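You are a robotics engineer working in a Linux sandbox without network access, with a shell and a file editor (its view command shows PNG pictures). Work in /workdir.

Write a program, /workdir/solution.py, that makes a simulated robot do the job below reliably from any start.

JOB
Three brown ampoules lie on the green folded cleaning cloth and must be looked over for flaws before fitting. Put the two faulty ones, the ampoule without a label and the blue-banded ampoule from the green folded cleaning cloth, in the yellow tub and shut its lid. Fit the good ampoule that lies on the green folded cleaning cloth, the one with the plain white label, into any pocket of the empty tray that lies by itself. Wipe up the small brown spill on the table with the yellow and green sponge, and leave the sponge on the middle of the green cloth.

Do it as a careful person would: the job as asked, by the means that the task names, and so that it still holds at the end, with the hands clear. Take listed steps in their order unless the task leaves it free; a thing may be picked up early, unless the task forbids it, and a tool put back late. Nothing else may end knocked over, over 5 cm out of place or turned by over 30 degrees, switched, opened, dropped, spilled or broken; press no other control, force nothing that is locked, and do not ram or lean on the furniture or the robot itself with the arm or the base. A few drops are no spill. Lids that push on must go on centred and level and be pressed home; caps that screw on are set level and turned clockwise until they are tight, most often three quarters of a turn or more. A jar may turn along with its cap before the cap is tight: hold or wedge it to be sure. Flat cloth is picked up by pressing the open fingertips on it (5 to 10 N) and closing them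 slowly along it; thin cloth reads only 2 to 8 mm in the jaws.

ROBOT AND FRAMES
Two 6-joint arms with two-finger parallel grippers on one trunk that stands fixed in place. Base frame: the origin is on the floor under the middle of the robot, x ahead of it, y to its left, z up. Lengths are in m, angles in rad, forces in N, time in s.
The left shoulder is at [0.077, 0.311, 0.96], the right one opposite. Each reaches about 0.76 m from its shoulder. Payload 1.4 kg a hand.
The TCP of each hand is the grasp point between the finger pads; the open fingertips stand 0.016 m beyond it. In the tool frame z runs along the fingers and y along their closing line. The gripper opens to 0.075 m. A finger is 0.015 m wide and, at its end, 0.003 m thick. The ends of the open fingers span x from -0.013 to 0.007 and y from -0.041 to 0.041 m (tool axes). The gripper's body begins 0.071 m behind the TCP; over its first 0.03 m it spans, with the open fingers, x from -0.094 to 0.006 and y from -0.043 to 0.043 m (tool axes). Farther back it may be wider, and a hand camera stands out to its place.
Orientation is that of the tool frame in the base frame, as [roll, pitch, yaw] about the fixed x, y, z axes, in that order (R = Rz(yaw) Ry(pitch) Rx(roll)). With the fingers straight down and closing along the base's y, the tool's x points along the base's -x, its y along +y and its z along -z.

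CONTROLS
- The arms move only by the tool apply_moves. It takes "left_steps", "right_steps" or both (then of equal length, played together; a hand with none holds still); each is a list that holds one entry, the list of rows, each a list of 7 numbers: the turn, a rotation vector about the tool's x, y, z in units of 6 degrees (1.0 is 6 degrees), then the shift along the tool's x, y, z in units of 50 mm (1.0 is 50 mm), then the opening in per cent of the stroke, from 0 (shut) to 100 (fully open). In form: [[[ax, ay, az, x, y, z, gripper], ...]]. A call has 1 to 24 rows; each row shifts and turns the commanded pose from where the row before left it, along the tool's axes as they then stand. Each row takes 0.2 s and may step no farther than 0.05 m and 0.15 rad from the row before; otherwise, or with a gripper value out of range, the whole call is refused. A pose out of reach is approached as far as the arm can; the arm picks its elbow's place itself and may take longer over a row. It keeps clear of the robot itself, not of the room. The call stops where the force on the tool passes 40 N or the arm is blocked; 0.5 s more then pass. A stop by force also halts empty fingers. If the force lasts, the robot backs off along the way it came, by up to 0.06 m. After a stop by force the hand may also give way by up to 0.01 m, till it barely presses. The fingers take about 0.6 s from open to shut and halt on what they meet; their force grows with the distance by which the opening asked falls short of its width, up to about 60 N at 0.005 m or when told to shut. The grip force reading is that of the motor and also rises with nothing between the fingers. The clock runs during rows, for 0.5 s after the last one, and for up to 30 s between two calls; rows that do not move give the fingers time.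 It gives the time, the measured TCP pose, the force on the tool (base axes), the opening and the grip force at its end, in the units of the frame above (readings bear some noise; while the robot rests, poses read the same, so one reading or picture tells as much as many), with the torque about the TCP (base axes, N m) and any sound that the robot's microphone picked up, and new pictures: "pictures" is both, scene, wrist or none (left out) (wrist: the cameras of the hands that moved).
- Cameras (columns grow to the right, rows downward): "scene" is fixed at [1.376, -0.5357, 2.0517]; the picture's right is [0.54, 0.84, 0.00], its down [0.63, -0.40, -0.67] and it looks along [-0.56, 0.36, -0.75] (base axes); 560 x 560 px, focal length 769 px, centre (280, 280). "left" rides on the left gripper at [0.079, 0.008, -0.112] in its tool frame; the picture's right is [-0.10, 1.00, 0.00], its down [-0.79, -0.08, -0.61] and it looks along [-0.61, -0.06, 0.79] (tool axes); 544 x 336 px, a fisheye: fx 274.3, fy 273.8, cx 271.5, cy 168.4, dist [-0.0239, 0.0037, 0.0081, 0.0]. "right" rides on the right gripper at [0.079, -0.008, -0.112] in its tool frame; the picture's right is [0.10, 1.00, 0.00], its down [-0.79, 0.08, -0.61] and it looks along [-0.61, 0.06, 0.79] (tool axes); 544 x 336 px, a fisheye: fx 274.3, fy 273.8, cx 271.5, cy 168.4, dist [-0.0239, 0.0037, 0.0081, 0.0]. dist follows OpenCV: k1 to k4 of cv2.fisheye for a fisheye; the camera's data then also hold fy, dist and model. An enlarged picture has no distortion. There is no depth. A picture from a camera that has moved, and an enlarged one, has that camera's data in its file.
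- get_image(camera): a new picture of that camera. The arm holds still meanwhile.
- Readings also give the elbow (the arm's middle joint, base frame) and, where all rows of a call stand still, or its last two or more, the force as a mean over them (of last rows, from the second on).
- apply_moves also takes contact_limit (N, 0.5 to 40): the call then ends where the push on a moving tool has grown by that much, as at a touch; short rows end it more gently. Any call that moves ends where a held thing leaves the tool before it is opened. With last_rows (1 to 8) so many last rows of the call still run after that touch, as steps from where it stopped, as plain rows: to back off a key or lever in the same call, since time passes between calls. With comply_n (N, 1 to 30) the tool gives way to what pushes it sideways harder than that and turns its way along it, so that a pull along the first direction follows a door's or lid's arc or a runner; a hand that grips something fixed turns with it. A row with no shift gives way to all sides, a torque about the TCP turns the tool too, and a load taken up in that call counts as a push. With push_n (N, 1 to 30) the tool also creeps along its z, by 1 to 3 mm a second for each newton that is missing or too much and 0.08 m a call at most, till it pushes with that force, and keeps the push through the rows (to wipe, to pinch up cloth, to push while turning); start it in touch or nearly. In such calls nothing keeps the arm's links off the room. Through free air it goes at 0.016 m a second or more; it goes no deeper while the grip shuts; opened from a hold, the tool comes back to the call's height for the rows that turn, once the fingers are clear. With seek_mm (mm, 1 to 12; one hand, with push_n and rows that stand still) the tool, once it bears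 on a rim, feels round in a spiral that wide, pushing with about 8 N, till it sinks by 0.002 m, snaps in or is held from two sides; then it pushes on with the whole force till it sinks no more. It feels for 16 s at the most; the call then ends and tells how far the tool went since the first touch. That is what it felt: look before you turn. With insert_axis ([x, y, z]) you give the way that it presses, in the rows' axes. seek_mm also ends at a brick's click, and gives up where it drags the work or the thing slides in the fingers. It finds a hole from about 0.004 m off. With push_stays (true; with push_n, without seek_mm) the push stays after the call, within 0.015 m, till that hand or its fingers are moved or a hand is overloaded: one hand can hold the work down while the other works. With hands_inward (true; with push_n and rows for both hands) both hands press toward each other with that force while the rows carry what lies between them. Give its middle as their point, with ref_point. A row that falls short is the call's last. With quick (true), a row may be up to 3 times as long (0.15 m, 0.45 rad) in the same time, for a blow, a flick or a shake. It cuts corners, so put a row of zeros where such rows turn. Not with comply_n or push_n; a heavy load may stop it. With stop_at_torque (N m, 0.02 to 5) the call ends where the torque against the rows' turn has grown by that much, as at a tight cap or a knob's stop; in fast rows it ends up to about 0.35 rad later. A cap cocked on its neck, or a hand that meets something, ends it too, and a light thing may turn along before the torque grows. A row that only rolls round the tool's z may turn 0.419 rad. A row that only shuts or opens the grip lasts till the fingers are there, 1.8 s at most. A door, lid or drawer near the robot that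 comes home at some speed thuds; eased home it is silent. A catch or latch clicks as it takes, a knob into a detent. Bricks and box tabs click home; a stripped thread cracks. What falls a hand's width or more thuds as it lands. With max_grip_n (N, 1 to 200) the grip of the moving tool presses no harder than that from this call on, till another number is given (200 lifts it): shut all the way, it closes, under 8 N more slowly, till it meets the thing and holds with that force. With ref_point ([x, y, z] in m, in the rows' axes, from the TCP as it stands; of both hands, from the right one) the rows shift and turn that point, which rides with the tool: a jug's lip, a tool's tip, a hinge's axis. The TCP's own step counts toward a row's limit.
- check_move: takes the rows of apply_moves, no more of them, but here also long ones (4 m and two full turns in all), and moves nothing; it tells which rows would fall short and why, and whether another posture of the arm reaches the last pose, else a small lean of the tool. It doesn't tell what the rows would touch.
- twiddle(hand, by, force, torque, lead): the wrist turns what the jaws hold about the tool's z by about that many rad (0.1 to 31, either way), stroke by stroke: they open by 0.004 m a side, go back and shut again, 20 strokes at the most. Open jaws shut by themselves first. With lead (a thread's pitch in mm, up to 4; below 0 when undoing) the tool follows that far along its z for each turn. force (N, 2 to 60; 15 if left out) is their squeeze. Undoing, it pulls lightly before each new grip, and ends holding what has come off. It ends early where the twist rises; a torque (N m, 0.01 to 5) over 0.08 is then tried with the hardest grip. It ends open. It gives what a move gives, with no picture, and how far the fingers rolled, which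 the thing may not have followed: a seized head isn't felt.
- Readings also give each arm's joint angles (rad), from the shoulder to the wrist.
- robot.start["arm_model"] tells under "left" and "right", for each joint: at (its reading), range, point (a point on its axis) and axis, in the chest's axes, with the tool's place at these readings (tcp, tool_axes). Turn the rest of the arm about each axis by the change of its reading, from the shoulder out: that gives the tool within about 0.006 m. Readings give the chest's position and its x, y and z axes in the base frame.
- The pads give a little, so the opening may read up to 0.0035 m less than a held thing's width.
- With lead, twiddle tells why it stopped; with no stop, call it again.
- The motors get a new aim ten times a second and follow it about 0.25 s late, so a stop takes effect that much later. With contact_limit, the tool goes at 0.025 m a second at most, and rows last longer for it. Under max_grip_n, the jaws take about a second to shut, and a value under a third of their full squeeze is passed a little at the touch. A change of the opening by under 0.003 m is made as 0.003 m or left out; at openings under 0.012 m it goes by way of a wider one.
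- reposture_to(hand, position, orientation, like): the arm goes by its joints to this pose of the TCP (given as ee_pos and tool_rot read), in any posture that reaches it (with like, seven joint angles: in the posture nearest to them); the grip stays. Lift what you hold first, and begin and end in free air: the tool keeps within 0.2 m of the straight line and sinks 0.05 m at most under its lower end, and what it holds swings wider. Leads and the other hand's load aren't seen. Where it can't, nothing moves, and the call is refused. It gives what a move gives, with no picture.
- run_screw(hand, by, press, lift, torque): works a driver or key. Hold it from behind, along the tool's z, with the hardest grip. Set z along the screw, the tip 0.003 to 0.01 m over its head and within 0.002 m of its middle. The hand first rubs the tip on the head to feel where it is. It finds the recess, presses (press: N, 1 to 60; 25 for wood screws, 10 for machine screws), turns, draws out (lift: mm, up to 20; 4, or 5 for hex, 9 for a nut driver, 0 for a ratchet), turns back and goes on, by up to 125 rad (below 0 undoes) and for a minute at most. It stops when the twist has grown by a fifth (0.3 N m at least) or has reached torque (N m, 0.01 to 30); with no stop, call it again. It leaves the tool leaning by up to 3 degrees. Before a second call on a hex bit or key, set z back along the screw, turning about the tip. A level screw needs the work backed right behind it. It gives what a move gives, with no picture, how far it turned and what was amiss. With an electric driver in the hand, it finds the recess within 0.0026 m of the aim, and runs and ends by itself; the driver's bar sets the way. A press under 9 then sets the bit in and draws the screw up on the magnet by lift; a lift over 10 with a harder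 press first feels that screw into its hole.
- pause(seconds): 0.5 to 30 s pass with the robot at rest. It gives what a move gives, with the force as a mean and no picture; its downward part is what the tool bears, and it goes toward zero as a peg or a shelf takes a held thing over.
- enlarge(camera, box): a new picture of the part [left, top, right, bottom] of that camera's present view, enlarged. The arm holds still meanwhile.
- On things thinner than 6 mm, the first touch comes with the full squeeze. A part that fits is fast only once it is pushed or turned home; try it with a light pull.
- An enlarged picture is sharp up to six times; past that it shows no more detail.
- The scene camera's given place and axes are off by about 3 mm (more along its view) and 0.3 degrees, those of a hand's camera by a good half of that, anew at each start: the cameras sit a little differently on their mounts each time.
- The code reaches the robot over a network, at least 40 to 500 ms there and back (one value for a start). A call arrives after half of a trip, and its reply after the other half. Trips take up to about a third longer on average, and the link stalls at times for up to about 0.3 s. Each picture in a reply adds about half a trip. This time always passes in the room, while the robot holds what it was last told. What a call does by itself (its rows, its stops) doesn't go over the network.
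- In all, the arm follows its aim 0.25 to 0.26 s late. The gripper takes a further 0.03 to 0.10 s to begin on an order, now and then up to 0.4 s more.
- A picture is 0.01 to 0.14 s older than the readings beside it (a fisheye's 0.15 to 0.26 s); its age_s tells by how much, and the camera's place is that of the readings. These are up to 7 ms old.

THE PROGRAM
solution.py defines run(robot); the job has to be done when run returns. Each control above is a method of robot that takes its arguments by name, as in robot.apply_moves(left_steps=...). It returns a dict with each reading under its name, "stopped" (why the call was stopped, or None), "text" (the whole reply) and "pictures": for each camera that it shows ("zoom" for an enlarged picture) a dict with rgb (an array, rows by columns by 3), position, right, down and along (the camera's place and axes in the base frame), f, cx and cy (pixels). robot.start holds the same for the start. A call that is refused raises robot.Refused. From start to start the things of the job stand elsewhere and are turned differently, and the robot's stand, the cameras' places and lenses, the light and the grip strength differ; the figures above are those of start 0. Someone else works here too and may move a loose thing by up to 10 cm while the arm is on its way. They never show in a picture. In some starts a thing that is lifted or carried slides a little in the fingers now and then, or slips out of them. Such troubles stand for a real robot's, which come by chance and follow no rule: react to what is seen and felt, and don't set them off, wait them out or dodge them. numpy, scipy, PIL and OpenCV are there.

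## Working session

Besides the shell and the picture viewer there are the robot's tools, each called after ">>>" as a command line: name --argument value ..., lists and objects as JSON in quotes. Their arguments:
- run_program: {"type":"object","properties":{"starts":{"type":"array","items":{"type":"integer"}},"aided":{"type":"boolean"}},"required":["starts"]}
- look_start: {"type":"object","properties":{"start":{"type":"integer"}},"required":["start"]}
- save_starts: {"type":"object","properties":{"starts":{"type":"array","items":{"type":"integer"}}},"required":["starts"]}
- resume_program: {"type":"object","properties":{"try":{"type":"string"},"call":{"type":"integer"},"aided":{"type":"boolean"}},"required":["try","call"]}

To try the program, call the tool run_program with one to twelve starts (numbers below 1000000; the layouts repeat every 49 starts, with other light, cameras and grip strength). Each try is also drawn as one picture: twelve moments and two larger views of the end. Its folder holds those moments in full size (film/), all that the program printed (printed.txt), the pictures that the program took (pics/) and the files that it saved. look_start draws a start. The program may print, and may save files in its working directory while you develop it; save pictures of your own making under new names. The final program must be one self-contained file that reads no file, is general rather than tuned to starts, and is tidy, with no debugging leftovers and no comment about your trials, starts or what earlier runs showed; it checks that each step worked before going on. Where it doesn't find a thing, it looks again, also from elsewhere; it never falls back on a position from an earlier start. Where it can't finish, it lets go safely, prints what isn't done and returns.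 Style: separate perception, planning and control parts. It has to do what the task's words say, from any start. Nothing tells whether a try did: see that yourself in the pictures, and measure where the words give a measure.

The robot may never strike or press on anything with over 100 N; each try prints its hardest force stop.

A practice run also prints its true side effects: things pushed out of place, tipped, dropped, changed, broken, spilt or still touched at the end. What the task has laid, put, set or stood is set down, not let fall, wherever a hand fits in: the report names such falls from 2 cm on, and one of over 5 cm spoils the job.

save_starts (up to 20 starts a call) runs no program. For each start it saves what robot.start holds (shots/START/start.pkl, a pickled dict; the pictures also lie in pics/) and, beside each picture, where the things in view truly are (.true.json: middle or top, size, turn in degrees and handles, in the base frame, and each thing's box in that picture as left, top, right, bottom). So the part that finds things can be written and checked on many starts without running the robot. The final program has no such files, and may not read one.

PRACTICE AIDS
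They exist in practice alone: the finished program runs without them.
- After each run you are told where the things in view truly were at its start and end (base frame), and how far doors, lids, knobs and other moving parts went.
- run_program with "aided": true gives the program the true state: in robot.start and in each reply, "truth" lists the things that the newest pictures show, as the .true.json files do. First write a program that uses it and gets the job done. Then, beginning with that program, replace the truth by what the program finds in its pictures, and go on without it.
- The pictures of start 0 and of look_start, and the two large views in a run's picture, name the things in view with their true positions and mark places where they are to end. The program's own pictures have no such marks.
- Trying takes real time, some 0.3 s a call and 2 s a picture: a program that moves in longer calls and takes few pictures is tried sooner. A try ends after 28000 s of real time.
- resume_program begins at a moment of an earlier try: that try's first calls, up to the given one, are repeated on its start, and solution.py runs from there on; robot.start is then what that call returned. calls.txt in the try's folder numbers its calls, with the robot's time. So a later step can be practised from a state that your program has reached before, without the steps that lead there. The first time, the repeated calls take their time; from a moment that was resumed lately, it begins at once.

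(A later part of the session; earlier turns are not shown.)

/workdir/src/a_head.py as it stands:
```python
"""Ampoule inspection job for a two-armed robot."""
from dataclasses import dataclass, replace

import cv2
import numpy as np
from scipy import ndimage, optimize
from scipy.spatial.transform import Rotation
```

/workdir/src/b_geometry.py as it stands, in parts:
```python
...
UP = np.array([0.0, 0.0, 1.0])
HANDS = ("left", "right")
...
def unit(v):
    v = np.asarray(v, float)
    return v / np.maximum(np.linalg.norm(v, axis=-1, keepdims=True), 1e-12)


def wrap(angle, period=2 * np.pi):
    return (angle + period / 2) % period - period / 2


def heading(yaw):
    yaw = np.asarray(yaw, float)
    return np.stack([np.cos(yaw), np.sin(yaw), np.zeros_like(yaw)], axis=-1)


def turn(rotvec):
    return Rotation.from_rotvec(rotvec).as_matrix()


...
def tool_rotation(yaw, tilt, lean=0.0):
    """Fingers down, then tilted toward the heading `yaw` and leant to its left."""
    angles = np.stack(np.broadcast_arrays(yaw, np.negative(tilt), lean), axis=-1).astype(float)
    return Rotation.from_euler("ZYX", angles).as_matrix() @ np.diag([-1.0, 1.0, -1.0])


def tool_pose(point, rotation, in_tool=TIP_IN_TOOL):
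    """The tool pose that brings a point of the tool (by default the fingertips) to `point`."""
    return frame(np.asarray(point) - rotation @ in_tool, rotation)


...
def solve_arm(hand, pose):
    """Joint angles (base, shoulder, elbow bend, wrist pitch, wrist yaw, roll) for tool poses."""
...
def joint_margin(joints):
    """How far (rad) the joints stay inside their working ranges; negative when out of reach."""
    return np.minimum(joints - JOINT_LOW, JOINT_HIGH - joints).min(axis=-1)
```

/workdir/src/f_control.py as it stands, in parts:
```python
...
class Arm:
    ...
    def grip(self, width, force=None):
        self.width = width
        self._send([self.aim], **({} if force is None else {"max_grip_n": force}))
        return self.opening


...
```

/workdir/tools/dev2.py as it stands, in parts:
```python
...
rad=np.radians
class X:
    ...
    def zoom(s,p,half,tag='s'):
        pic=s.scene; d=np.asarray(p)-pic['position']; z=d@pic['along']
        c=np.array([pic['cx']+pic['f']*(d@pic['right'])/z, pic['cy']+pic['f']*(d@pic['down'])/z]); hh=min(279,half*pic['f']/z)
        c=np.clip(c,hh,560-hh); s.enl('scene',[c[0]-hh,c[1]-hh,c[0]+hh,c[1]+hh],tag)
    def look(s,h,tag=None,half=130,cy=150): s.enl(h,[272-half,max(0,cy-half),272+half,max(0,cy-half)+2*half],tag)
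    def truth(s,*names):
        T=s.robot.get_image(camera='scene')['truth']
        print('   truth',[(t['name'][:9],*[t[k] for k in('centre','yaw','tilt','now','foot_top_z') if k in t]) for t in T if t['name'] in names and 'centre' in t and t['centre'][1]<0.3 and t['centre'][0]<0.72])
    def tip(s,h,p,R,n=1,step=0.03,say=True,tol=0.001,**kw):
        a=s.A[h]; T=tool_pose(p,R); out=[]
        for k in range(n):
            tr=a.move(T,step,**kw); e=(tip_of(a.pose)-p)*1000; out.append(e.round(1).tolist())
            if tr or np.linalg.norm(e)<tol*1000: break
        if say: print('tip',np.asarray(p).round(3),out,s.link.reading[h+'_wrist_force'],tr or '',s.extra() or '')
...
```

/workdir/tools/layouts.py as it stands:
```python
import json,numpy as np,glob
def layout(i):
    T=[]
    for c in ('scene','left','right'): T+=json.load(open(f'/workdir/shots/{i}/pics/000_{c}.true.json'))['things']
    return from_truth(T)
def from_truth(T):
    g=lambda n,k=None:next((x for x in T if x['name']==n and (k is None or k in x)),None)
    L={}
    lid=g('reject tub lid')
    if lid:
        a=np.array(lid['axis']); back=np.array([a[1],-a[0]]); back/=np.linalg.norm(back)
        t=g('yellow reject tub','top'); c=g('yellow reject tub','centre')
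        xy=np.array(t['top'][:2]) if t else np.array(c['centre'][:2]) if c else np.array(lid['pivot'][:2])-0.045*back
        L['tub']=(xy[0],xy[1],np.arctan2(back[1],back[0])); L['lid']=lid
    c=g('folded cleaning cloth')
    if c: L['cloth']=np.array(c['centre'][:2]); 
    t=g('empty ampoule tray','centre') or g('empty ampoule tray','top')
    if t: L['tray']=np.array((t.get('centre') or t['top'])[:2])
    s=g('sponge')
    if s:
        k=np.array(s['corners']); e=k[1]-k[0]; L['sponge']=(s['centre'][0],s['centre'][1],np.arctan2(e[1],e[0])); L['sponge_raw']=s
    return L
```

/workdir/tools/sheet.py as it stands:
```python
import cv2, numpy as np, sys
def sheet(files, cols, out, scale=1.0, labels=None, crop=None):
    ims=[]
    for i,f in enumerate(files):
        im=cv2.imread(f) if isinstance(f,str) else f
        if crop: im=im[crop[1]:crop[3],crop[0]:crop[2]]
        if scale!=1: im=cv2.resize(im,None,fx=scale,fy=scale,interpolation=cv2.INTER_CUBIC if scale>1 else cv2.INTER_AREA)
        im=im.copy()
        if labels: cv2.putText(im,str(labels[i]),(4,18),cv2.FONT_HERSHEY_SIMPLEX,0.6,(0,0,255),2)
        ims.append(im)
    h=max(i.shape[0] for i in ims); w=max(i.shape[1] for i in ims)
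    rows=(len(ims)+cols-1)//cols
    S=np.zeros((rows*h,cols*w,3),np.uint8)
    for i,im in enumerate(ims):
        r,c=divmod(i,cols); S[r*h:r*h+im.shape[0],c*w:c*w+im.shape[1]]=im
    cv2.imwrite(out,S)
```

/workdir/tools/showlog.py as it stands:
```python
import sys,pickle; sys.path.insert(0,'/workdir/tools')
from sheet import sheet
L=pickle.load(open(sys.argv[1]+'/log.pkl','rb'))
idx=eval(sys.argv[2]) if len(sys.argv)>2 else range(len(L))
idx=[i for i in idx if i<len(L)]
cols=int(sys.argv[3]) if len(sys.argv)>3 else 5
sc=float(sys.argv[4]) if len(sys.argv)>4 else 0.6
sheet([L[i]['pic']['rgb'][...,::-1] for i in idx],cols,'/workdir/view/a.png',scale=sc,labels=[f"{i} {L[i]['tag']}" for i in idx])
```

>>> run_program --starts '[13]' --aided true

```text
start 13: the program ran to its end; ended at 170 s after 172 calls; force stops 0; side effects: sponge was laid on the spill, not wiped over it; picture: runs/010_start13/film.png
truly, at the start (base frame, m): unlabelled ampoule middle [0.396, 0.22, 0.745], turned -90.0 degrees; yellow reject tub top [0.585, -0.04, 0.723], turned -84.0 degrees; blue-banded ampoule middle [0.396, 0.17, 0.745], turned -90.0 degrees; reject tub lid middle [0.655, -0.032, 0.856], turned to 120.2 degrees (shut 0.0, open 125.0); ampoule middle [0.396, 0.115, 0.745], turned -90.0 degrees; empty ampoule tray top [0.34, -0.03, 0.721], turned -90.0 degrees; sponge middle [0.548, -0.211, 0.736]; folded cleaning cloth middle [0.39, 0.17, 0.73], turned -90.0 degrees; empty ampoule tray middle [0.34, -0.03, 0.723], turned -90.0 degrees; yellow reject tub middle [0.584, -0.04, 0.767], turned -84.0 degrees
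truly, at the end (base frame, m): unlabelled ampoule middle [0.339, 0.014, 0.726], turned -94.0 degrees; yellow reject tub top [0.582, -0.041, 0.723], turned -84.0 degrees; blue-banded ampoule middle [0.335, -0.064, 0.726], turned -93.0 degrees; reject tub lid middle [0.655, -0.033, 0.853], turned to 125.0 degrees (shut 0.0, open 125.0); ampoule middle [0.337, -0.011, 0.726], turned 87.0 degrees; empty ampoule tray top [0.337, -0.018, 0.721], turned -93.0 degrees; sponge middle [0.548, -0.211, 0.736]; folded cleaning cloth middle [0.391, 0.166, 0.73], turned -90.0 degrees; carton side panel middle [0.555, -0.432, 0.73], turned to 1.2 degrees (shut 86.0, open 0.0); carton end flap middle [0.605, -0.368, 0.729], turned to 0.0 degrees (shut 0.0, open 92.0); carton front panel middle [0.587, -0.44, 0.738], turned to 1.2 degrees (shut 86.0, open 0.0); open medicine carton middle [0.587, -0.44, 0.72], turned 76.0 degrees; ampoule middle [0.617, 0.366, 0.73], turned 4.0 degrees; ampoule middle [0.636, 0.287, 0.73], turned -86.0 degrees; carton side panel middle [0.657, -0.285, 0.73], turned to 1.2 degrees (shut 86.0, open 0.0); carton end flap middle [0.567, -0.521, 0.721], turned to 90.0 degrees (shut 0.0, open 92.0)
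truly, parts that move: reject tub lid turns from 0 (shut) to 125 (open) degrees: 120.2 at the start, 120.2 to 125 on the way, 125 at the end; carton side panel turns from 86 (shut) to 0 (open) degrees: 1.2 at the start, 1.2 to 86 on the way, 1.2 at the end; carton front panel turns from 86 (shut) to 0 (open) degrees: 1.2 at the start, 1.2 to 86 on the way, 1.2 at the end; carton end flap turns from 0 (shut) to 92 (open) degrees: 90 at the start, 90 to 90 on the way, 90 at the end; carton end flap turns from 0 (shut) to 92 (open) degrees: 0 at the start, 0 to 0 on the way, 0 at the end; carton end flap turns from 0 (shut) to 92 (open) degrees: 90 at the start, 90 to 90 on the way, 90 at the end; carton side panel turns from 86 (shut) to 0 (open) degrees: 86 at the start, 86 to 86 on the way, 86 at the end; carton side panel turns from 86 (shut) to 0 (open) degrees: 1.2 at the start, 1.2 to 1.2 on the way, 1.2 at the end
[0.658, -0.032, 0.853], 125.0), ('yellow re', [0.585, -0.04, 0.767], -84.0, 0, [0.72, 0.815])]
tip [ 0.646 -0.033  0.888] [[-0.9, -0.8, -5.5]] [9.5, 4.2, 0.5]  
   truth [('reject tu', [0.658, -0.032, 0.853], 125.0), ('yellow re', [0.585, -0.04, 0.767], -84.0, 0, [0.72, 0.815])]
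tip [ 0.633 -0.035  0.89 ] [[0.3, -1.2, -0.7]] [14.2, 5.4, 0.9]  
   truth [('reject tu', [0.658, -0.032, 0.853], 125.0), ('yellow re', [0.585, -0.04, 0.767], -84.0, 0, [0.72, 0.815])]
tip [ 0.614 -0.037  0.888] [[-0.6, 0.4, -0.1]] [9.2, 4.1, -0.1]  
   truth [('reject tu', [0.658, -0.032, 0.853], 125.0), ('yellow re', [0.585, -0.04, 0.767], -84.0, 0, [0.72, 0.815])]
tip [ 0.595 -0.039  0.882] [[-2.8, -0.9, 0.2]] [8.6, 3.6, -0.1]  
   truth [('reject tu', [0.658, -0.032, 0.853], 125.0), ('yellow re', [0.585, -0.04, 0.767], -84.0, 0, [0.72, 0.815])]
tip [ 0.579 -0.041  0.871] [[-2.3, -3.2, -4.0]] [5.9, 2.4, 0.0]  
   truth [('reject tu', [0.658, -0.032, 0.853], 125.0), ('yellow re', [0.585, -0.04, 0.767], -84.0, 0, [0.72, 0.815])]
tip [ 0.566 -0.042  0.856] [[-2.3, -0.1, -4.3]] [2.1, 0.9, -0.5]  
   truth [('reject tu', [0.658, -0.032, 0.853], 125.0), ('yellow re', [0.585, -0.04, 0.767], -84.0, 0, [0.72, 0.815])]
tip [ 0.558 -0.043  0.838] [[-0.8, -0.5, -1.3]] [4.8, 2.2, -1.2]  
   truth [('reject tu', [0.658, -0.032, 0.853], 125.0), ('yellow re', [0.585, -0.04, 0.767], -84.0, 0, [0.72, 0.815])]
tip [ 0.555 -0.043  0.826] [[-0.0, -0.4, -1.0]] [1.2, 0.3, 2.8]  
   truth [('reject tu', [0.658, -0.032, 0.853], 125.0), ('yellow re', [0.585, -0.04, 0.767], -84.0, 0, [0.72, 0.815])]
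tip [ 0.554 -0.043  0.819] [[0.6, -0.0, -0.2]] [-1.6, -2.0, 2.6]  
   truth [('reject tu', [0.658, -0.032, 0.853], 125.0), ('yellow re', [0.585, -0.04, 0.767], -84.0, 0, [0.72, 0.815])]
tip [ 0.554 -0.043  0.815] [[1.5, 0.4, 3.1]] [-6.1, -4.8, 2.9]  
   truth [('reject tu', [0.658, -0.032, 0.853], 125.0), ('yellow re', [0.585, -0.04, 0.767], -84.0, 0, [0.72, 0.815])]
tip [ 0.554 -0.043  0.811] [[4.4, 2.0, 3.6]] [0.3, -0.6, 3.9]  
   truth [('reject tu', [0.658, -0.032, 0.853], 125.0), ('yellow re', [0.585, -0.04, 0.767], -84.0, 0, [0.72, 0.815])]
tip [ 0.555 -0.043  0.806] [[4.8, 2.4, 7.7]] [-3.5, -3.4, 3.6]  
   truth [('reject tu', [0.658, -0.032, 0.853], 125.0), ('yellow re', [0.585, -0.04, 0.767], -84.0, 0, [0.72, 0.815])]
tip [ 0.554 -0.043  0.915] [[-1.0, 0.8, -3.9]] [-0.4, -0.9, -3.0]  
tip [ 0.4  -0.3   0.98] [[-3.7, -3.8, 2.2]] [4.1, 0.3, 2.3]  
   truth [('reject tu', [0.655, -0.033, 0.853], 125.0)]
```

```bash
cd /workdir; head -72 runs/010_start13/printed.txt | cut -c1-170; python3 tools/showlog.py runs/010_start13 "[0,1,2,3,6,7,10,11,12,13,14,15]" 6 0.55
```

```text
tip [0.386 0.115 0.738] [[-2.7, 2.1, 1.6]] [0.2, 0.7, 5.1]  
grip 0.0093 30.2
tip [ 0.33  -0.024  0.74 ] [[-0.7, 1.4, -2.3], [-2.2, 0.8, -2.9]] [0.5, -1.6, -2.3]  
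   [0.337, -0.029, 0.74] 91.0 [0.733, 0.748]
tip [ 0.331 -0.017  0.736] [[-0.2, -0.3, 1.3]] [4.4, -5.9, -2.8]  
   [0.34, -0.024, 0.741] 91.0 [0.733, 0.748]
tip [ 0.331 -0.017  0.732] [[-0.2, 0.9, -0.2]] [0.3, -1.0, 2.6]  
   [0.34, -0.023, 0.736] 91.0 [0.728, 0.744]
tip [ 0.33  -0.017  0.728] [[-1.5, 1.1, -0.7]] [-2.3, 3.2, 3.2]  
   [0.339, -0.022, 0.731] 91.0 [0.724, 0.739]
tip [ 0.33  -0.017  0.724] [[-0.3, 1.8, 3.4]] [-4.2, 3.0, 3.6]  
  at release [0.339, -0.022, 0.731] 91.0 [0.724, 0.739] goal [ 0.34   -0.0235  0.    ]
[]
tip [ 0.33  -0.017  0.76 ] [[0.9, -0.3, -0.8]] [-0.6, 0.3, -2.8]  
  released [0.34, -0.02, 0.726] 90.0 [0.72, 0.733]
tip [ 0.328 -0.017  0.74 ] [[-1.7, 0.5, -1.9], [0.4, -2.5, -0.2]] [4.2, -4.3, -2.7]  
tip [ 0.328 -0.017  0.73 ] [[-0.7, 1.3, -0.6]] [0.6, 0.3, 1.8]  
tip [ 0.328 -0.017  0.725] [[-0.1, -1.7, 2.4]] [-3.3, 4.1, 3.3]  
tip [ 0.328 -0.017  0.72 ] [[0.8, -0.6, 6.9]] [3.5, -2.8, 6.8]  
tip [ 0.328 -0.017  0.715] [[0.7, -0.8, 11.1]] [0.1, 1.0, 10.2]  
tip [ 0.328 -0.017  0.71 ] [[1.1, -0.8, 16.0]] [-1.1, 1.1, 12.1]  
tip [ 0.33  -0.017  0.78 ] [[2.4, -0.3, -0.7]] [1.0, -1.6, -2.3]  
  pressed [0.339, -0.016, 0.726] 86.0 [0.72, 0.733]
   truth [('empty amp', [0.34, -0.023, 0.723], -93.0, 0, [0.72, 0.727]), ('empty amp', [0.685, 0.14, 0.744], -93.0, 0, [0.741, 0.748])]
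tip [0.386 0.22  0.738] [[-4.3, 0.3, 1.0]] [-1.2, 0.6, 4.2]  
grip 0.0093 31.1
tip [0.333 0.005 0.74 ] [[-3.6, 1.1, -2.0], [0.4, 1.0, -1.4]] [-1.8, 0.8, -1.9]  
   [0.344, -0.003, 0.743] -117.0 [0.738, 0.749]
tip [0.332 0.013 0.736] [[-2.2, 1.6, -2.4]] [0.9, -2.0, -0.6]  
   [0.34, 0.008, 0.737] -136.0 [0.731, 0.743]
tip [0.333 0.011 0.732] [[-0.7, -0.0, 0.7]] [-2.2, 3.7, 1.9]  
   [0.343, 0.006, 0.736] -125.0 [0.73, 0.742]
tip [0.333 0.01  0.728] [[-1.0, 0.0, -0.8]] [-3.5, 4.5, 3.2]  
   [0.343, 0.004, 0.731] -133.0 [0.725, 0.737]
tip [0.331 0.01  0.724] [[0.6, -0.9, 2.5]] [3.9, -2.6, 4.1]  
  at release [0.343, 0.003, 0.731] -114.0 [0.725, 0.737] goal [0.343  0.0045 0.    ]
[]
tip [0.331 0.01  0.76 ] [[1.7, -1.4, -0.6]] [-0.5, -0.3, -1.1]  
  released [0.34, 0.011, 0.726] -93.0 [0.72, 0.733]
tip [0.329 0.01  0.74 ] [[-0.2, 1.6, -2.3], [-1.6, 1.8, -2.0]] [5.7, -4.6, -3.4]  
tip [0.329 0.01  0.73 ] [[-0.6, 1.6, -2.1]] [0.8, -0.1, 2.0]  
tip [0.329 0.01  0.725] [[0.2, -0.1, 1.8]] [-2.8, 3.4, 2.9]  
tip [0.329 0.01  0.72 ] [[0.3, -0.2, 6.3]] [-1.1, 3.3, 7.7]  
tip [0.329 0.01  0.715] [[0.1, -0.2, 10.9]] [-0.7, 2.1, 12.4]  
tip [0.329 0.01  0.71 ] [[0.2, -0.5, 15.5]] [-1.4, 1.2, 15.6]  
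tip [0.331 0.01  0.78 ] [[2.5, 0.7, -1.2]] [-0.4, -0.9, -2.0]  
  pressed [0.339, 0.011, 0.726] -94.0 [0.72, 0.733]
   truth [('empty amp', [0.338, -0.021, 0.723], -93.0, 0, [0.72, 0.727]), ('empty amp', [0.685, 0.14, 0.744], -93.0, 0, [0.741, 0.748]), ('empty amp', [0.685, 0.14, 0.737
tip [0.386 0.17  0.738] [[-2.2, 0.3, 1.3]] [0.8, 0.4, 5.4]  
grip 0.0093 28.3
tip [ 0.327 -0.066  0.74 ] [[-1.8, 1.2, -1.5], [-0.7, 1.4, -0.9]] [-3.1, 4.4, 1.4]  
   [0.335, -0.071, 0.742] -130.0 [0.736, 0.748]
tip [ 0.328 -0.059  0.736] [[-0.8, 1.7, -1.8]] [5.1, -7.9, -3.3]  
   [0.335, -0.064, 0.737] -138.0 [0.731, 0.743]
tip [ 0.329 -0.058  0.732] [[2.0, -2.0, 2.5]] [-4.1, 4.3, 1.8]  
   [0.34, -0.068, 0.738] -115.0 [0.732, 0.744]
tip [ 0.328 -0.058  0.728] [[1.1, -0.4, 0.1]] [-2.2, 2.4, 2.8]  
   [0.338, -0.066, 0.732] -121.0 [0.726, 0.738]
tip [ 0.329 -0.058  0.724] [[0.2, -1.1, 4.2]] [1.4, -1.3, 4.1]  
  at release [0.338, -0.066, 0.731] -121.0 [0.726, 0.737] goal [ 0.337  -0.0655  0.    ]
[]
tip [ 0.329 -0.058  0.76 ] [[0.2, 0.9, 1.9]] [-1.2, 1.9, -1.5]  
  released [0.336, -0.064, 0.726] -92.0 [0.719, 0.734]
tip [ 0.327 -0.058  0.74 ] [[-1.3, 1.0, 1.2], [1.4, -0.5, -0.8]] [-3.3, 3.7, 1.6]  
tip [ 0.327 -0.058  0.73 ] [[-0.6, 0.5, 3.1]] [-2.0, 2.9, 3.6]  
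tip [ 0.327 -0.058  0.725] [[0.7, 1.4, 7.9]] [-1.2, 2.4, 6.9]  
tip [ 0.327 -0.058  0.72 ] [[-0.7, 0.3, 12.3]] [-2.1, 2.4, 9.7]  
tip [ 0.327 -0.058  0.715] [[-0.2, 0.8, 17.1]] [0.2, 1.1, 11.6]  
tip [ 0.327 -0.058  0.71 ] [[-0.9, 0.1, 21.8]] [-4.5, 6.1, 14.2]  
tip [ 0.329 -0.058  0.78 ] [[0.9, -0.0, -1.6]] [-0.2, -0.4, -2.4]  
  pressed [0.335, -0.064, 0.726] -93.0 [0.719, 0.734]
   truth [('empty amp', [0.337, -0.018, 0.723], -93.0, 0, [0.72, 0.727])]
```

View /workdir/view/a.png

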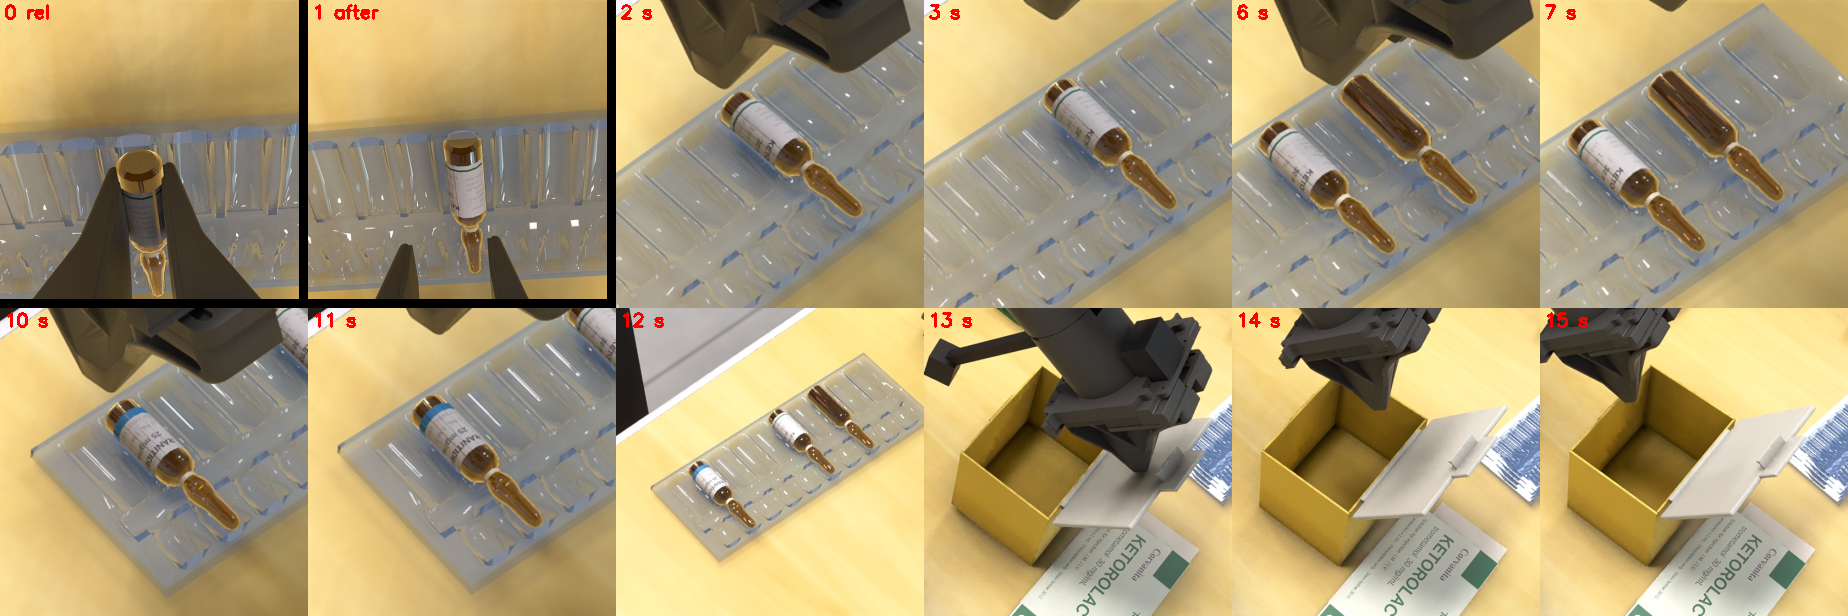

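```bash
cd /workdir; cat > /tmp/lidreach.py <<'EOF'
import sys; sys.path.insert(0,'/workdir/tools')
exec(open('src/a_head.py').read()+open('src/b_geometry.py').read())
from layouts import *
yaw,tilt,roll=np.meshgrid(np.radians(np.arange(-120,121,7.5)),np.radians(np.arange(0,91,5)),np.radians(np.arange(-90,91,15)),indexing='ij')
R=tool_rotation(yaw.ravel(),tilt.ravel())@turn(roll.ravel()[:,None]*UP)
# wedge edges near the tip (directions from the tip backwards)
E=unit(np.array([[0,0.19,-1],[0,-0.19,-1],[-0.9,0.19,-1],[-0.9,-0.19,-1]]))
for i in range(49):
    L=layout(i); t=L['tub']; back=heading(t[2]); ax=heading(t[2]+np.pi/2); piv=np.array([t[0],t[1],0.815])+0.045*back
    a=np.radians(120); rad=-np.cos(a)*back+np.sin(a)*UP; nrm=np.sin(a)*back+np.cos(a)*UP
    D=np.einsum('nij,kj->nki',R,E)
    ang=np.degrees(np.arctan2(-(D@nrm),D@rad))   # 0: edge parallel to lid, >0 leaning over the lid
    k=ang.argmax(1); worst=ang.max(1); d=D[np.arange(len(R)),k]
    out=f'{i:2d} hinge {np.degrees(t[2]):5.0f}'
    for h in HANDS:
        best=(999,)
        for s in(-0.04,0.04):
            c=piv+0.088*rad+s*ax+0.003*nrm
            T=tool_pose(c-0.018*d+0.004*nrm,R)
            ok=(joint_margin(solve_arm(h,T))>0.02)&(ang.min(1)>-100)
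            if ok.any():
                j=np.where(ok,worst,999).argmin(); best=min(best,(worst[j],s,np.degrees(yaw.ravel()[j]),np.degrees(tilt.ravel()[j]),np.degrees(roll.ravel()[j])))
        out+=f' | {h} '+' '.join('%5.0f'%v if abs(v)>0.5 or v==0 else '%5.2f'%v for v in best)
    if best[0]>15: print(out)
EOF
python3 /tmp/lidreach.py
```

```text
 1 hinge    -5 | left    64  0.04   -68    55   -45 | right    22  0.04    90    85    75
 2 hinge    29 | left   -39  0.04   -90    90   -90 | right    70  0.04    45    40    15
 4 hinge     6 | left   -22 -0.04   -98    90   -90 | right    27  0.04    98    80    90
 9 hinge    -5 | left    86  0.04   -68    60    60 | right    67 -0.04    38    45    30
12 hinge    44 | left   -42 -0.04   -82    90   -90 | right    75  0.04    45    45     0
13 hinge     6 | left    75  0.04   -68    60    45 | right    80 -0.04    22    50    15
15 hinge    49 | left   -46  0.04   -90    90   -90 | right    62  0.04   -22    45    30
17 hinge    27 | left   -27  0.04   -82    90   -75 | right    90 -0.04    30    60     0
22 hinge   -13 | left    91  0.04   -45    65   -15 | right    41  0.04    75    75    75
23 hinge     8 | left    56  0.04   -75    75   -60 | right    73 -0.04    30    45    15
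26 hinge   -14 | left    96  0.04   -15    55   -90 | right    58 -0.04    68    75    60
31 hinge   -13 | left   102  0.04   -53    65    75 | right    62 -0.04    45    50    45
32 hinge     9 | left    27  0.04   -82    80   -90 | right    66 -0.04    68    40   -45
46 hinge    31 | left   -40  0.04   -90    90   -90 | right    67 -0.04     0    30    60
47 hinge     4 | left    63  0.04   -82    65    30 | right    72 -0.04    45    50    30
```

```bash
cd /workdir; python3 -c "
import sys; sys.path.insert(0,'tools')
from layouts import *
for i in (39,27,28,34): print(i,layout(i)['sponge'],layout(i)['tub'],layout(i)['sponge_raw']['corners'])
"; cat > /tmp/exp.py <<'EOF'
def go(x):
    L=from_truth(x.T)
    x.tip('left',[0.25,0.5,1.0],tool_rotation(0,0),say=False)
    h='right'; A=x.A[h]; A.width=0
    lid=L['lid']; piv=np.array(lid['pivot']); back=heading(L['tub'][2])
    R=tool_rotation(rad(10),rad(40))
    def on(a,r,off): a=rad(a); return piv+r*(-np.cos(a)*back+np.sin(a)*UP)+off*(np.sin(a)*back+np.cos(a)*UP)
    p=on(120,0.07,0.025); x.tip(h,[p[0],p[1],0.96],R,say=False); x.tip(h,p,R); x.zoom(piv,0.12)
    for a in (120,110,95,80,65,50,35,20,10,5,0,-4,-8,-14,-20):
        q=on(max(a,0),0.07,0.006)+min(a,0)*0.0012*UP
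        x.tip(h,q,R,step=0.008); x.truth('reject tub lid','yellow reject tub')
        if a in(65,10,-20): x.zoom(piv,0.10)
    x.tip(h,on(0,0.075,0.1),R);x.tip(h,[0.35,-0.35,0.98],R); x.truth('reject tub lid','yellow reject tub'); x.zoom(piv-0.04*back-0.02*UP,0.08)
    s=L['sponge']; yaw=wrap(s[2]-0.3,np.pi)+0.3; R=tool_rotation(yaw,rad(20)); c=np.array([s[0],s[1],0])-0.008*heading(yaw)
    A.width=0.075
    x.tip(h,c+[0,0,0.88],R); x.tip(h,c+[0,0,0.79],R,n=2); x.look(h,'sp',150); x.tip(h,c+[0,0,0.731],R,n=2,step=0.015)
    print(A.grip(0,15),x.link.reading['right_grip_force']); x.look(h,'sp',150); x.zoom(c+[0,0,0.75],0.08)
    x.tip(h,c+[0,0,0.80],R); x.truth('sponge')
    sp=np.array([L['tray'][0]+0.005,L['tray'][1]-0.17,0]); x.zoom(sp+[0,0,0.72],0.08)
    R=tool_rotation(rad(0),rad(20))
    x.tip(h,sp+[0.03,0,0.80],R); x.look(h,'spill',150)
    for z in (0.745,0.735,0.73,0.725,0.72): x.tip(h,sp+[0.03,0,z],R,step=0.01)
    x.zoom(sp+[0,0,0.75],0.08)
    x.tip(h,sp+[-0.02,0,0.72],R,step=0.01); x.truth('sponge'); x.zoom(sp+[0,0,0.75],0.08)
    for k in range(3):
        x.tip(h,sp+[0.0,0,0.80],R);x.tip(h,sp+[0.08,-0.05,0.80],R); x.look(h,'spill',150); x.truth('sponge')
        x.tip(h,sp+[0.03,0,0.76],R); x.tip(h,sp+[0.03,0,0.72],R,step=0.01); x.tip(h,sp+[-0.02,0,0.72],R,step=0.01); x.tip(h,sp+[0.03,0,0.72],R,step=0.01)
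    x.tip(h,sp+[0.0,0,0.80],R);x.tip(h,sp+[0.08,-0.05,0.80],R); x.look(h,'spill',150)
    x.tip(h,sp+[0.08,-0.05,0.731],R); A.grip(0.075); x.tip(h,sp+[0.08,-0.05,0.9],R); x.truth('sponge')
EOF
cat src/a_head.py src/b_geometry.py src/f_control.py tools/dev2.py /tmp/exp.py > solution.py
```

```text
39 (0.455, -0.184, np.float64(1.6216000308531182)) (np.float64(0.548), np.float64(-0.047), np.float64(3.131592986903128)) [[0.501, -0.211, 0.723], [0.498, -0.152, 0.723], [0.409, -0.157, 0.737], [0.412, -0.217, 0.723]]
27 (0.474, -0.221, np.float64(2.0940746489268722)) (np.float64(0.443), np.float64(-0.024), np.float64(3.0717066519551506)) [[0.528, -0.225, 0.723], [0.498, -0.173, 0.737], [0.42, -0.217, 0.749], [0.45, -0.269, 0.723]]
28 (0.568, -0.194, np.float64(1.8750048211341366)) (np.float64(0.577), np.float64(-0.026), np.float64(2.9599438235897813)) [[0.61, -0.228, 0.723], [0.583, -0.142, 0.723], [0.526, -0.16, 0.737], [0.553, -0.246, 0.749]]
34 (0.462, -0.236, np.float64(1.722171770528923)) (np.float64(0.529), np.float64(-0.071), np.float64(2.7498927141523692)) [[0.511, -0.259, 0.723], [0.502, -0.2, 0.737], [0.413, -0.213, 0.749], [0.422, -0.272, 0.723]]
```

>>> run_program --starts '[39]' --aided true

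```text
start 39: the program ran to its end; ended at 102 s after 96 calls; force stops 0; side effects: sponge was laid on the spill, not wiped over it; picture: runs/011_start39/film.png
truly, at the start (base frame, m): unlabelled ampoule middle [0.396, 0.22, 0.745], turned -90.0 degrees; blue-banded ampoule middle [0.396, 0.17, 0.745], turned -90.0 degrees; reject tub lid middle [0.477, -0.046, 0.856], turned to 120.2 degrees (shut 0.0, open 125.0); ampoule middle [0.396, 0.115, 0.745], turned -90.0 degrees; empty ampoule tray top [0.34, -0.03, 0.721], turned -90.0 degrees; sponge middle [0.455, -0.184, 0.736]; folded cleaning cloth middle [0.39, 0.17, 0.73], turned -90.0 degrees; empty ampoule tray middle [0.34, -0.03, 0.723], turned -90.0 degrees; yellow reject tub middle [0.548, -0.047, 0.767], turned 89.0 degrees
truly, at the end (base frame, m): unlabelled ampoule middle [0.396, 0.22, 0.745], turned -90.0 degrees; blue-banded ampoule middle [0.396, 0.17, 0.745], turned -90.0 degrees; reject tub lid middle [0.578, -0.041, 0.817], turned to -0.0 degrees (shut 0.0, open 125.0); ampoule middle [0.396, 0.115, 0.745], turned -90.0 degrees; empty ampoule tray top [0.34, -0.03, 0.721], turned -90.0 degrees; sponge middle [0.456, -0.173, 0.736]; folded cleaning cloth middle [0.39, 0.17, 0.73], turned -90.0 degrees; carton end flap middle [0.605, -0.368, 0.729], turned to 0.0 degrees (shut 0.0, open 92.0); carton side panel middle [0.555, -0.432, 0.73], turned to 1.2 degrees (shut 86.0, open 0.0); carton side panel middle [0.657, -0.285, 0.73], turned to 1.2 degrees (shut 86.0, open 0.0); empty ampoule tray middle [0.34, -0.03, 0.723], turned -90.0 degrees; yellow reject tub middle [0.575, -0.041, 0.767], turned 90.0 degrees; carton front panel middle [0.587, -0.44,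 0.738], turned to 1.2 degrees (shut 86.0, open 0.0); open medicine carton middle [0.587, -0.44, 0.72], turned 76.0 degrees; carton front panel middle [0.69, -0.285, 0.738], turned to 1.2 degrees (shut 86.0, open 0.0); carton end flap middle [0.69, -0.211, 0.729], turned to 0.0 degrees (shut 0.0, open 92.0)
truly, parts that move: reject tub lid turns from 0 (shut) to 125 (open) degrees: 120.2 at the start, -0 to 124.6 on the way, -0 at the end; long carton flap turns from 0 (shut) to 170 (open) degrees: 128 at the start, 128 to 128 on the way, 128 at the end; short carton flap turns from 0 (shut) to 170 (open) degrees: 3.9 at the start, 3.9 to 3.9 on the way, 3.9 at the end; carton side panel turns from 86 (shut) to 0 (open) degrees: 86 at the start, 86 to 86 on the way, 86 at the end; carton front panel turns from 86 (shut) to 0 (open) degrees: 86 at the start, 1.2 to 86 on the way, 1.2 at the end; carton end flap turns from 0 (shut) to 92 (open) degrees: 90 at the start, 90 to 90 on the way, 90 at the end; carton end flap turns from 0 (shut) to 92 (open) degrees: 90 at the start, 90 to 90 on the way, 90 at the end; carton side panel turns from 86 (shut) to 0 (open) degrees: 86 at the start, 86 to 86 on the way, 86 at the end
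3, -4.6], [-0.7, -0.9, -0.0]] [-1.6, 0.9, -1.9]  
tip [ 0.455 -0.192  0.731] [[0.8, 1.3, 12.7], [2.5, 0.6, 10.1]] [-6.9, -1.5, 8.7]  
0.0122 3.4
tip [ 0.455 -0.192  0.8  ] [[1.8, 2.3, 0.2]] [-1.0, -0.1, 0.7] stopped in row 3 (right hand): the held thing left the tool; the commanded pose is now the measured one 
   truth [('sponge', [0.453, -0.183, 0.736])]
tip [ 0.375 -0.2    0.8  ] [[-3.1, -2.5, -0.2]] [3.7, 0.0, -0.8]  
tip [ 0.375 -0.2    0.745] [[0.7, 1.0, -2.1]] [0.8, -0.4, 1.2]  
tip [ 0.375 -0.2    0.735] [[-3.1, -0.7, -2.7]] [-2.1, -0.1, 2.9]  
tip [ 0.375 -0.2    0.73 ] [[3.5, 1.9, -0.6]] [-5.5, -2.2, 1.8]  
tip [ 0.375 -0.2    0.725] [[1.1, 0.8, -0.7]] [-1.8, -1.2, 2.6]  
tip [ 0.375 -0.2    0.72 ] [[1.1, 0.5, 3.9]] [-3.3, 0.7, 8.2]  
tip [ 0.325 -0.2    0.72 ] [[19.7, 5.0, 6.0]] [4.3, 1.4, -1.3]  
   truth [('sponge', [0.453, -0.183, 0.736])]
tip [ 0.345 -0.2    0.8  ] [[4.6, 0.9, 1.7]] [-0.6, 0.1, -3.1]  
tip [ 0.425 -0.25   0.8  ] [[2.5, -0.5, 2.1]] [-5.9, 0.1, 1.3]  
   truth [('sponge', [0.453, -0.183, 0.736])]
tip [ 0.375 -0.2    0.76 ] [[3.2, -0.2, -1.4]] [0.7, -0.7, 0.4]  
tip [ 0.375 -0.2    0.72 ] [[-1.7, 0.5, 3.9]] [-3.6, -1.9, 9.6]  
tip [ 0.325 -0.2    0.72 ] [[21.7, 5.3, 6.0]] [4.1, 0.5, -1.3]  
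tip [ 0.375 -0.2    0.72 ] [[-26.6, 1.4, 2.0]] [-10.6, -0.2, 14.9]  
tip [ 0.345 -0.2    0.8  ] [[2.0, -0.8, -0.1]] [5.1, 0.9, -0.9]  
tip [ 0.425 -0.25   0.8  ] [[1.7, 1.0, -1.2]] [-6.4, -0.3, 0.1]  
   truth [('sponge', [0.453, -0.183, 0.736])]
tip [ 0.375 -0.2    0.76 ] [[1.9, 3.8, -4.3]] [-3.4, -2.3, 2.3]  
tip [ 0.375 -0.2    0.72 ] [[-0.8, 1.0, 3.6]] [-2.3, 0.6, 10.7]  
tip [ 0.325 -0.2    0.72 ] [[21.7, 5.9, 6.2]] [5.0, 0.9, -0.1]  
tip [ 0.375 -0.2    0.72 ] [[-25.9, 2.1, 1.8]] [-9.4, -1.2, 14.0]  
tip [ 0.345 -0.2    0.8  ] [[-0.4, 1.8, -4.0]] [6.3, 2.6, -2.0]  
tip [ 0.425 -0.25   0.8  ] [[1.7, 0.9, 0.2]] [-5.2, -0.6, 0.4]  
   truth [('sponge', [0.453, -0.183, 0.736])]
tip [ 0.375 -0.2    0.76 ] [[3.4, 2.3, 0.1]] [1.2, 0.3, 2.5]  
tip [ 0.375 -0.2    0.72 ] [[-1.7, -0.5, 3.5]] [-2.9, 0.0, 11.9]  
tip [ 0.325 -0.2    0.72 ] [[19.8, 3.9, 6.0]] [4.2, -0.5, 0.8]  
tip [ 0.375 -0.2    0.72 ] [[-27.5, -0.0, 1.7]] [-9.2, -1.0, 13.1]  
tip [ 0.345 -0.2    0.8  ] [[-2.0, 0.8, -1.3]] [4.9, 0.7, -1.6]  
tip [ 0.425 -0.25   0.8  ] [[-1.9, 0.5, 0.1]] [-6.5, 0.1, 1.0]  
tip [ 0.425 -0.25   0.731] [[-1.2, 0.8, -4.1]] [-2.7, 0.3, 2.4]  
tip [ 0.425 -0.25   0.9  ] [[2.2, 0.2, -0.3]] [1.7, 0.6, -3.3]  
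   truth [('sponge', [0.456, -0.173, 0.736])]
```

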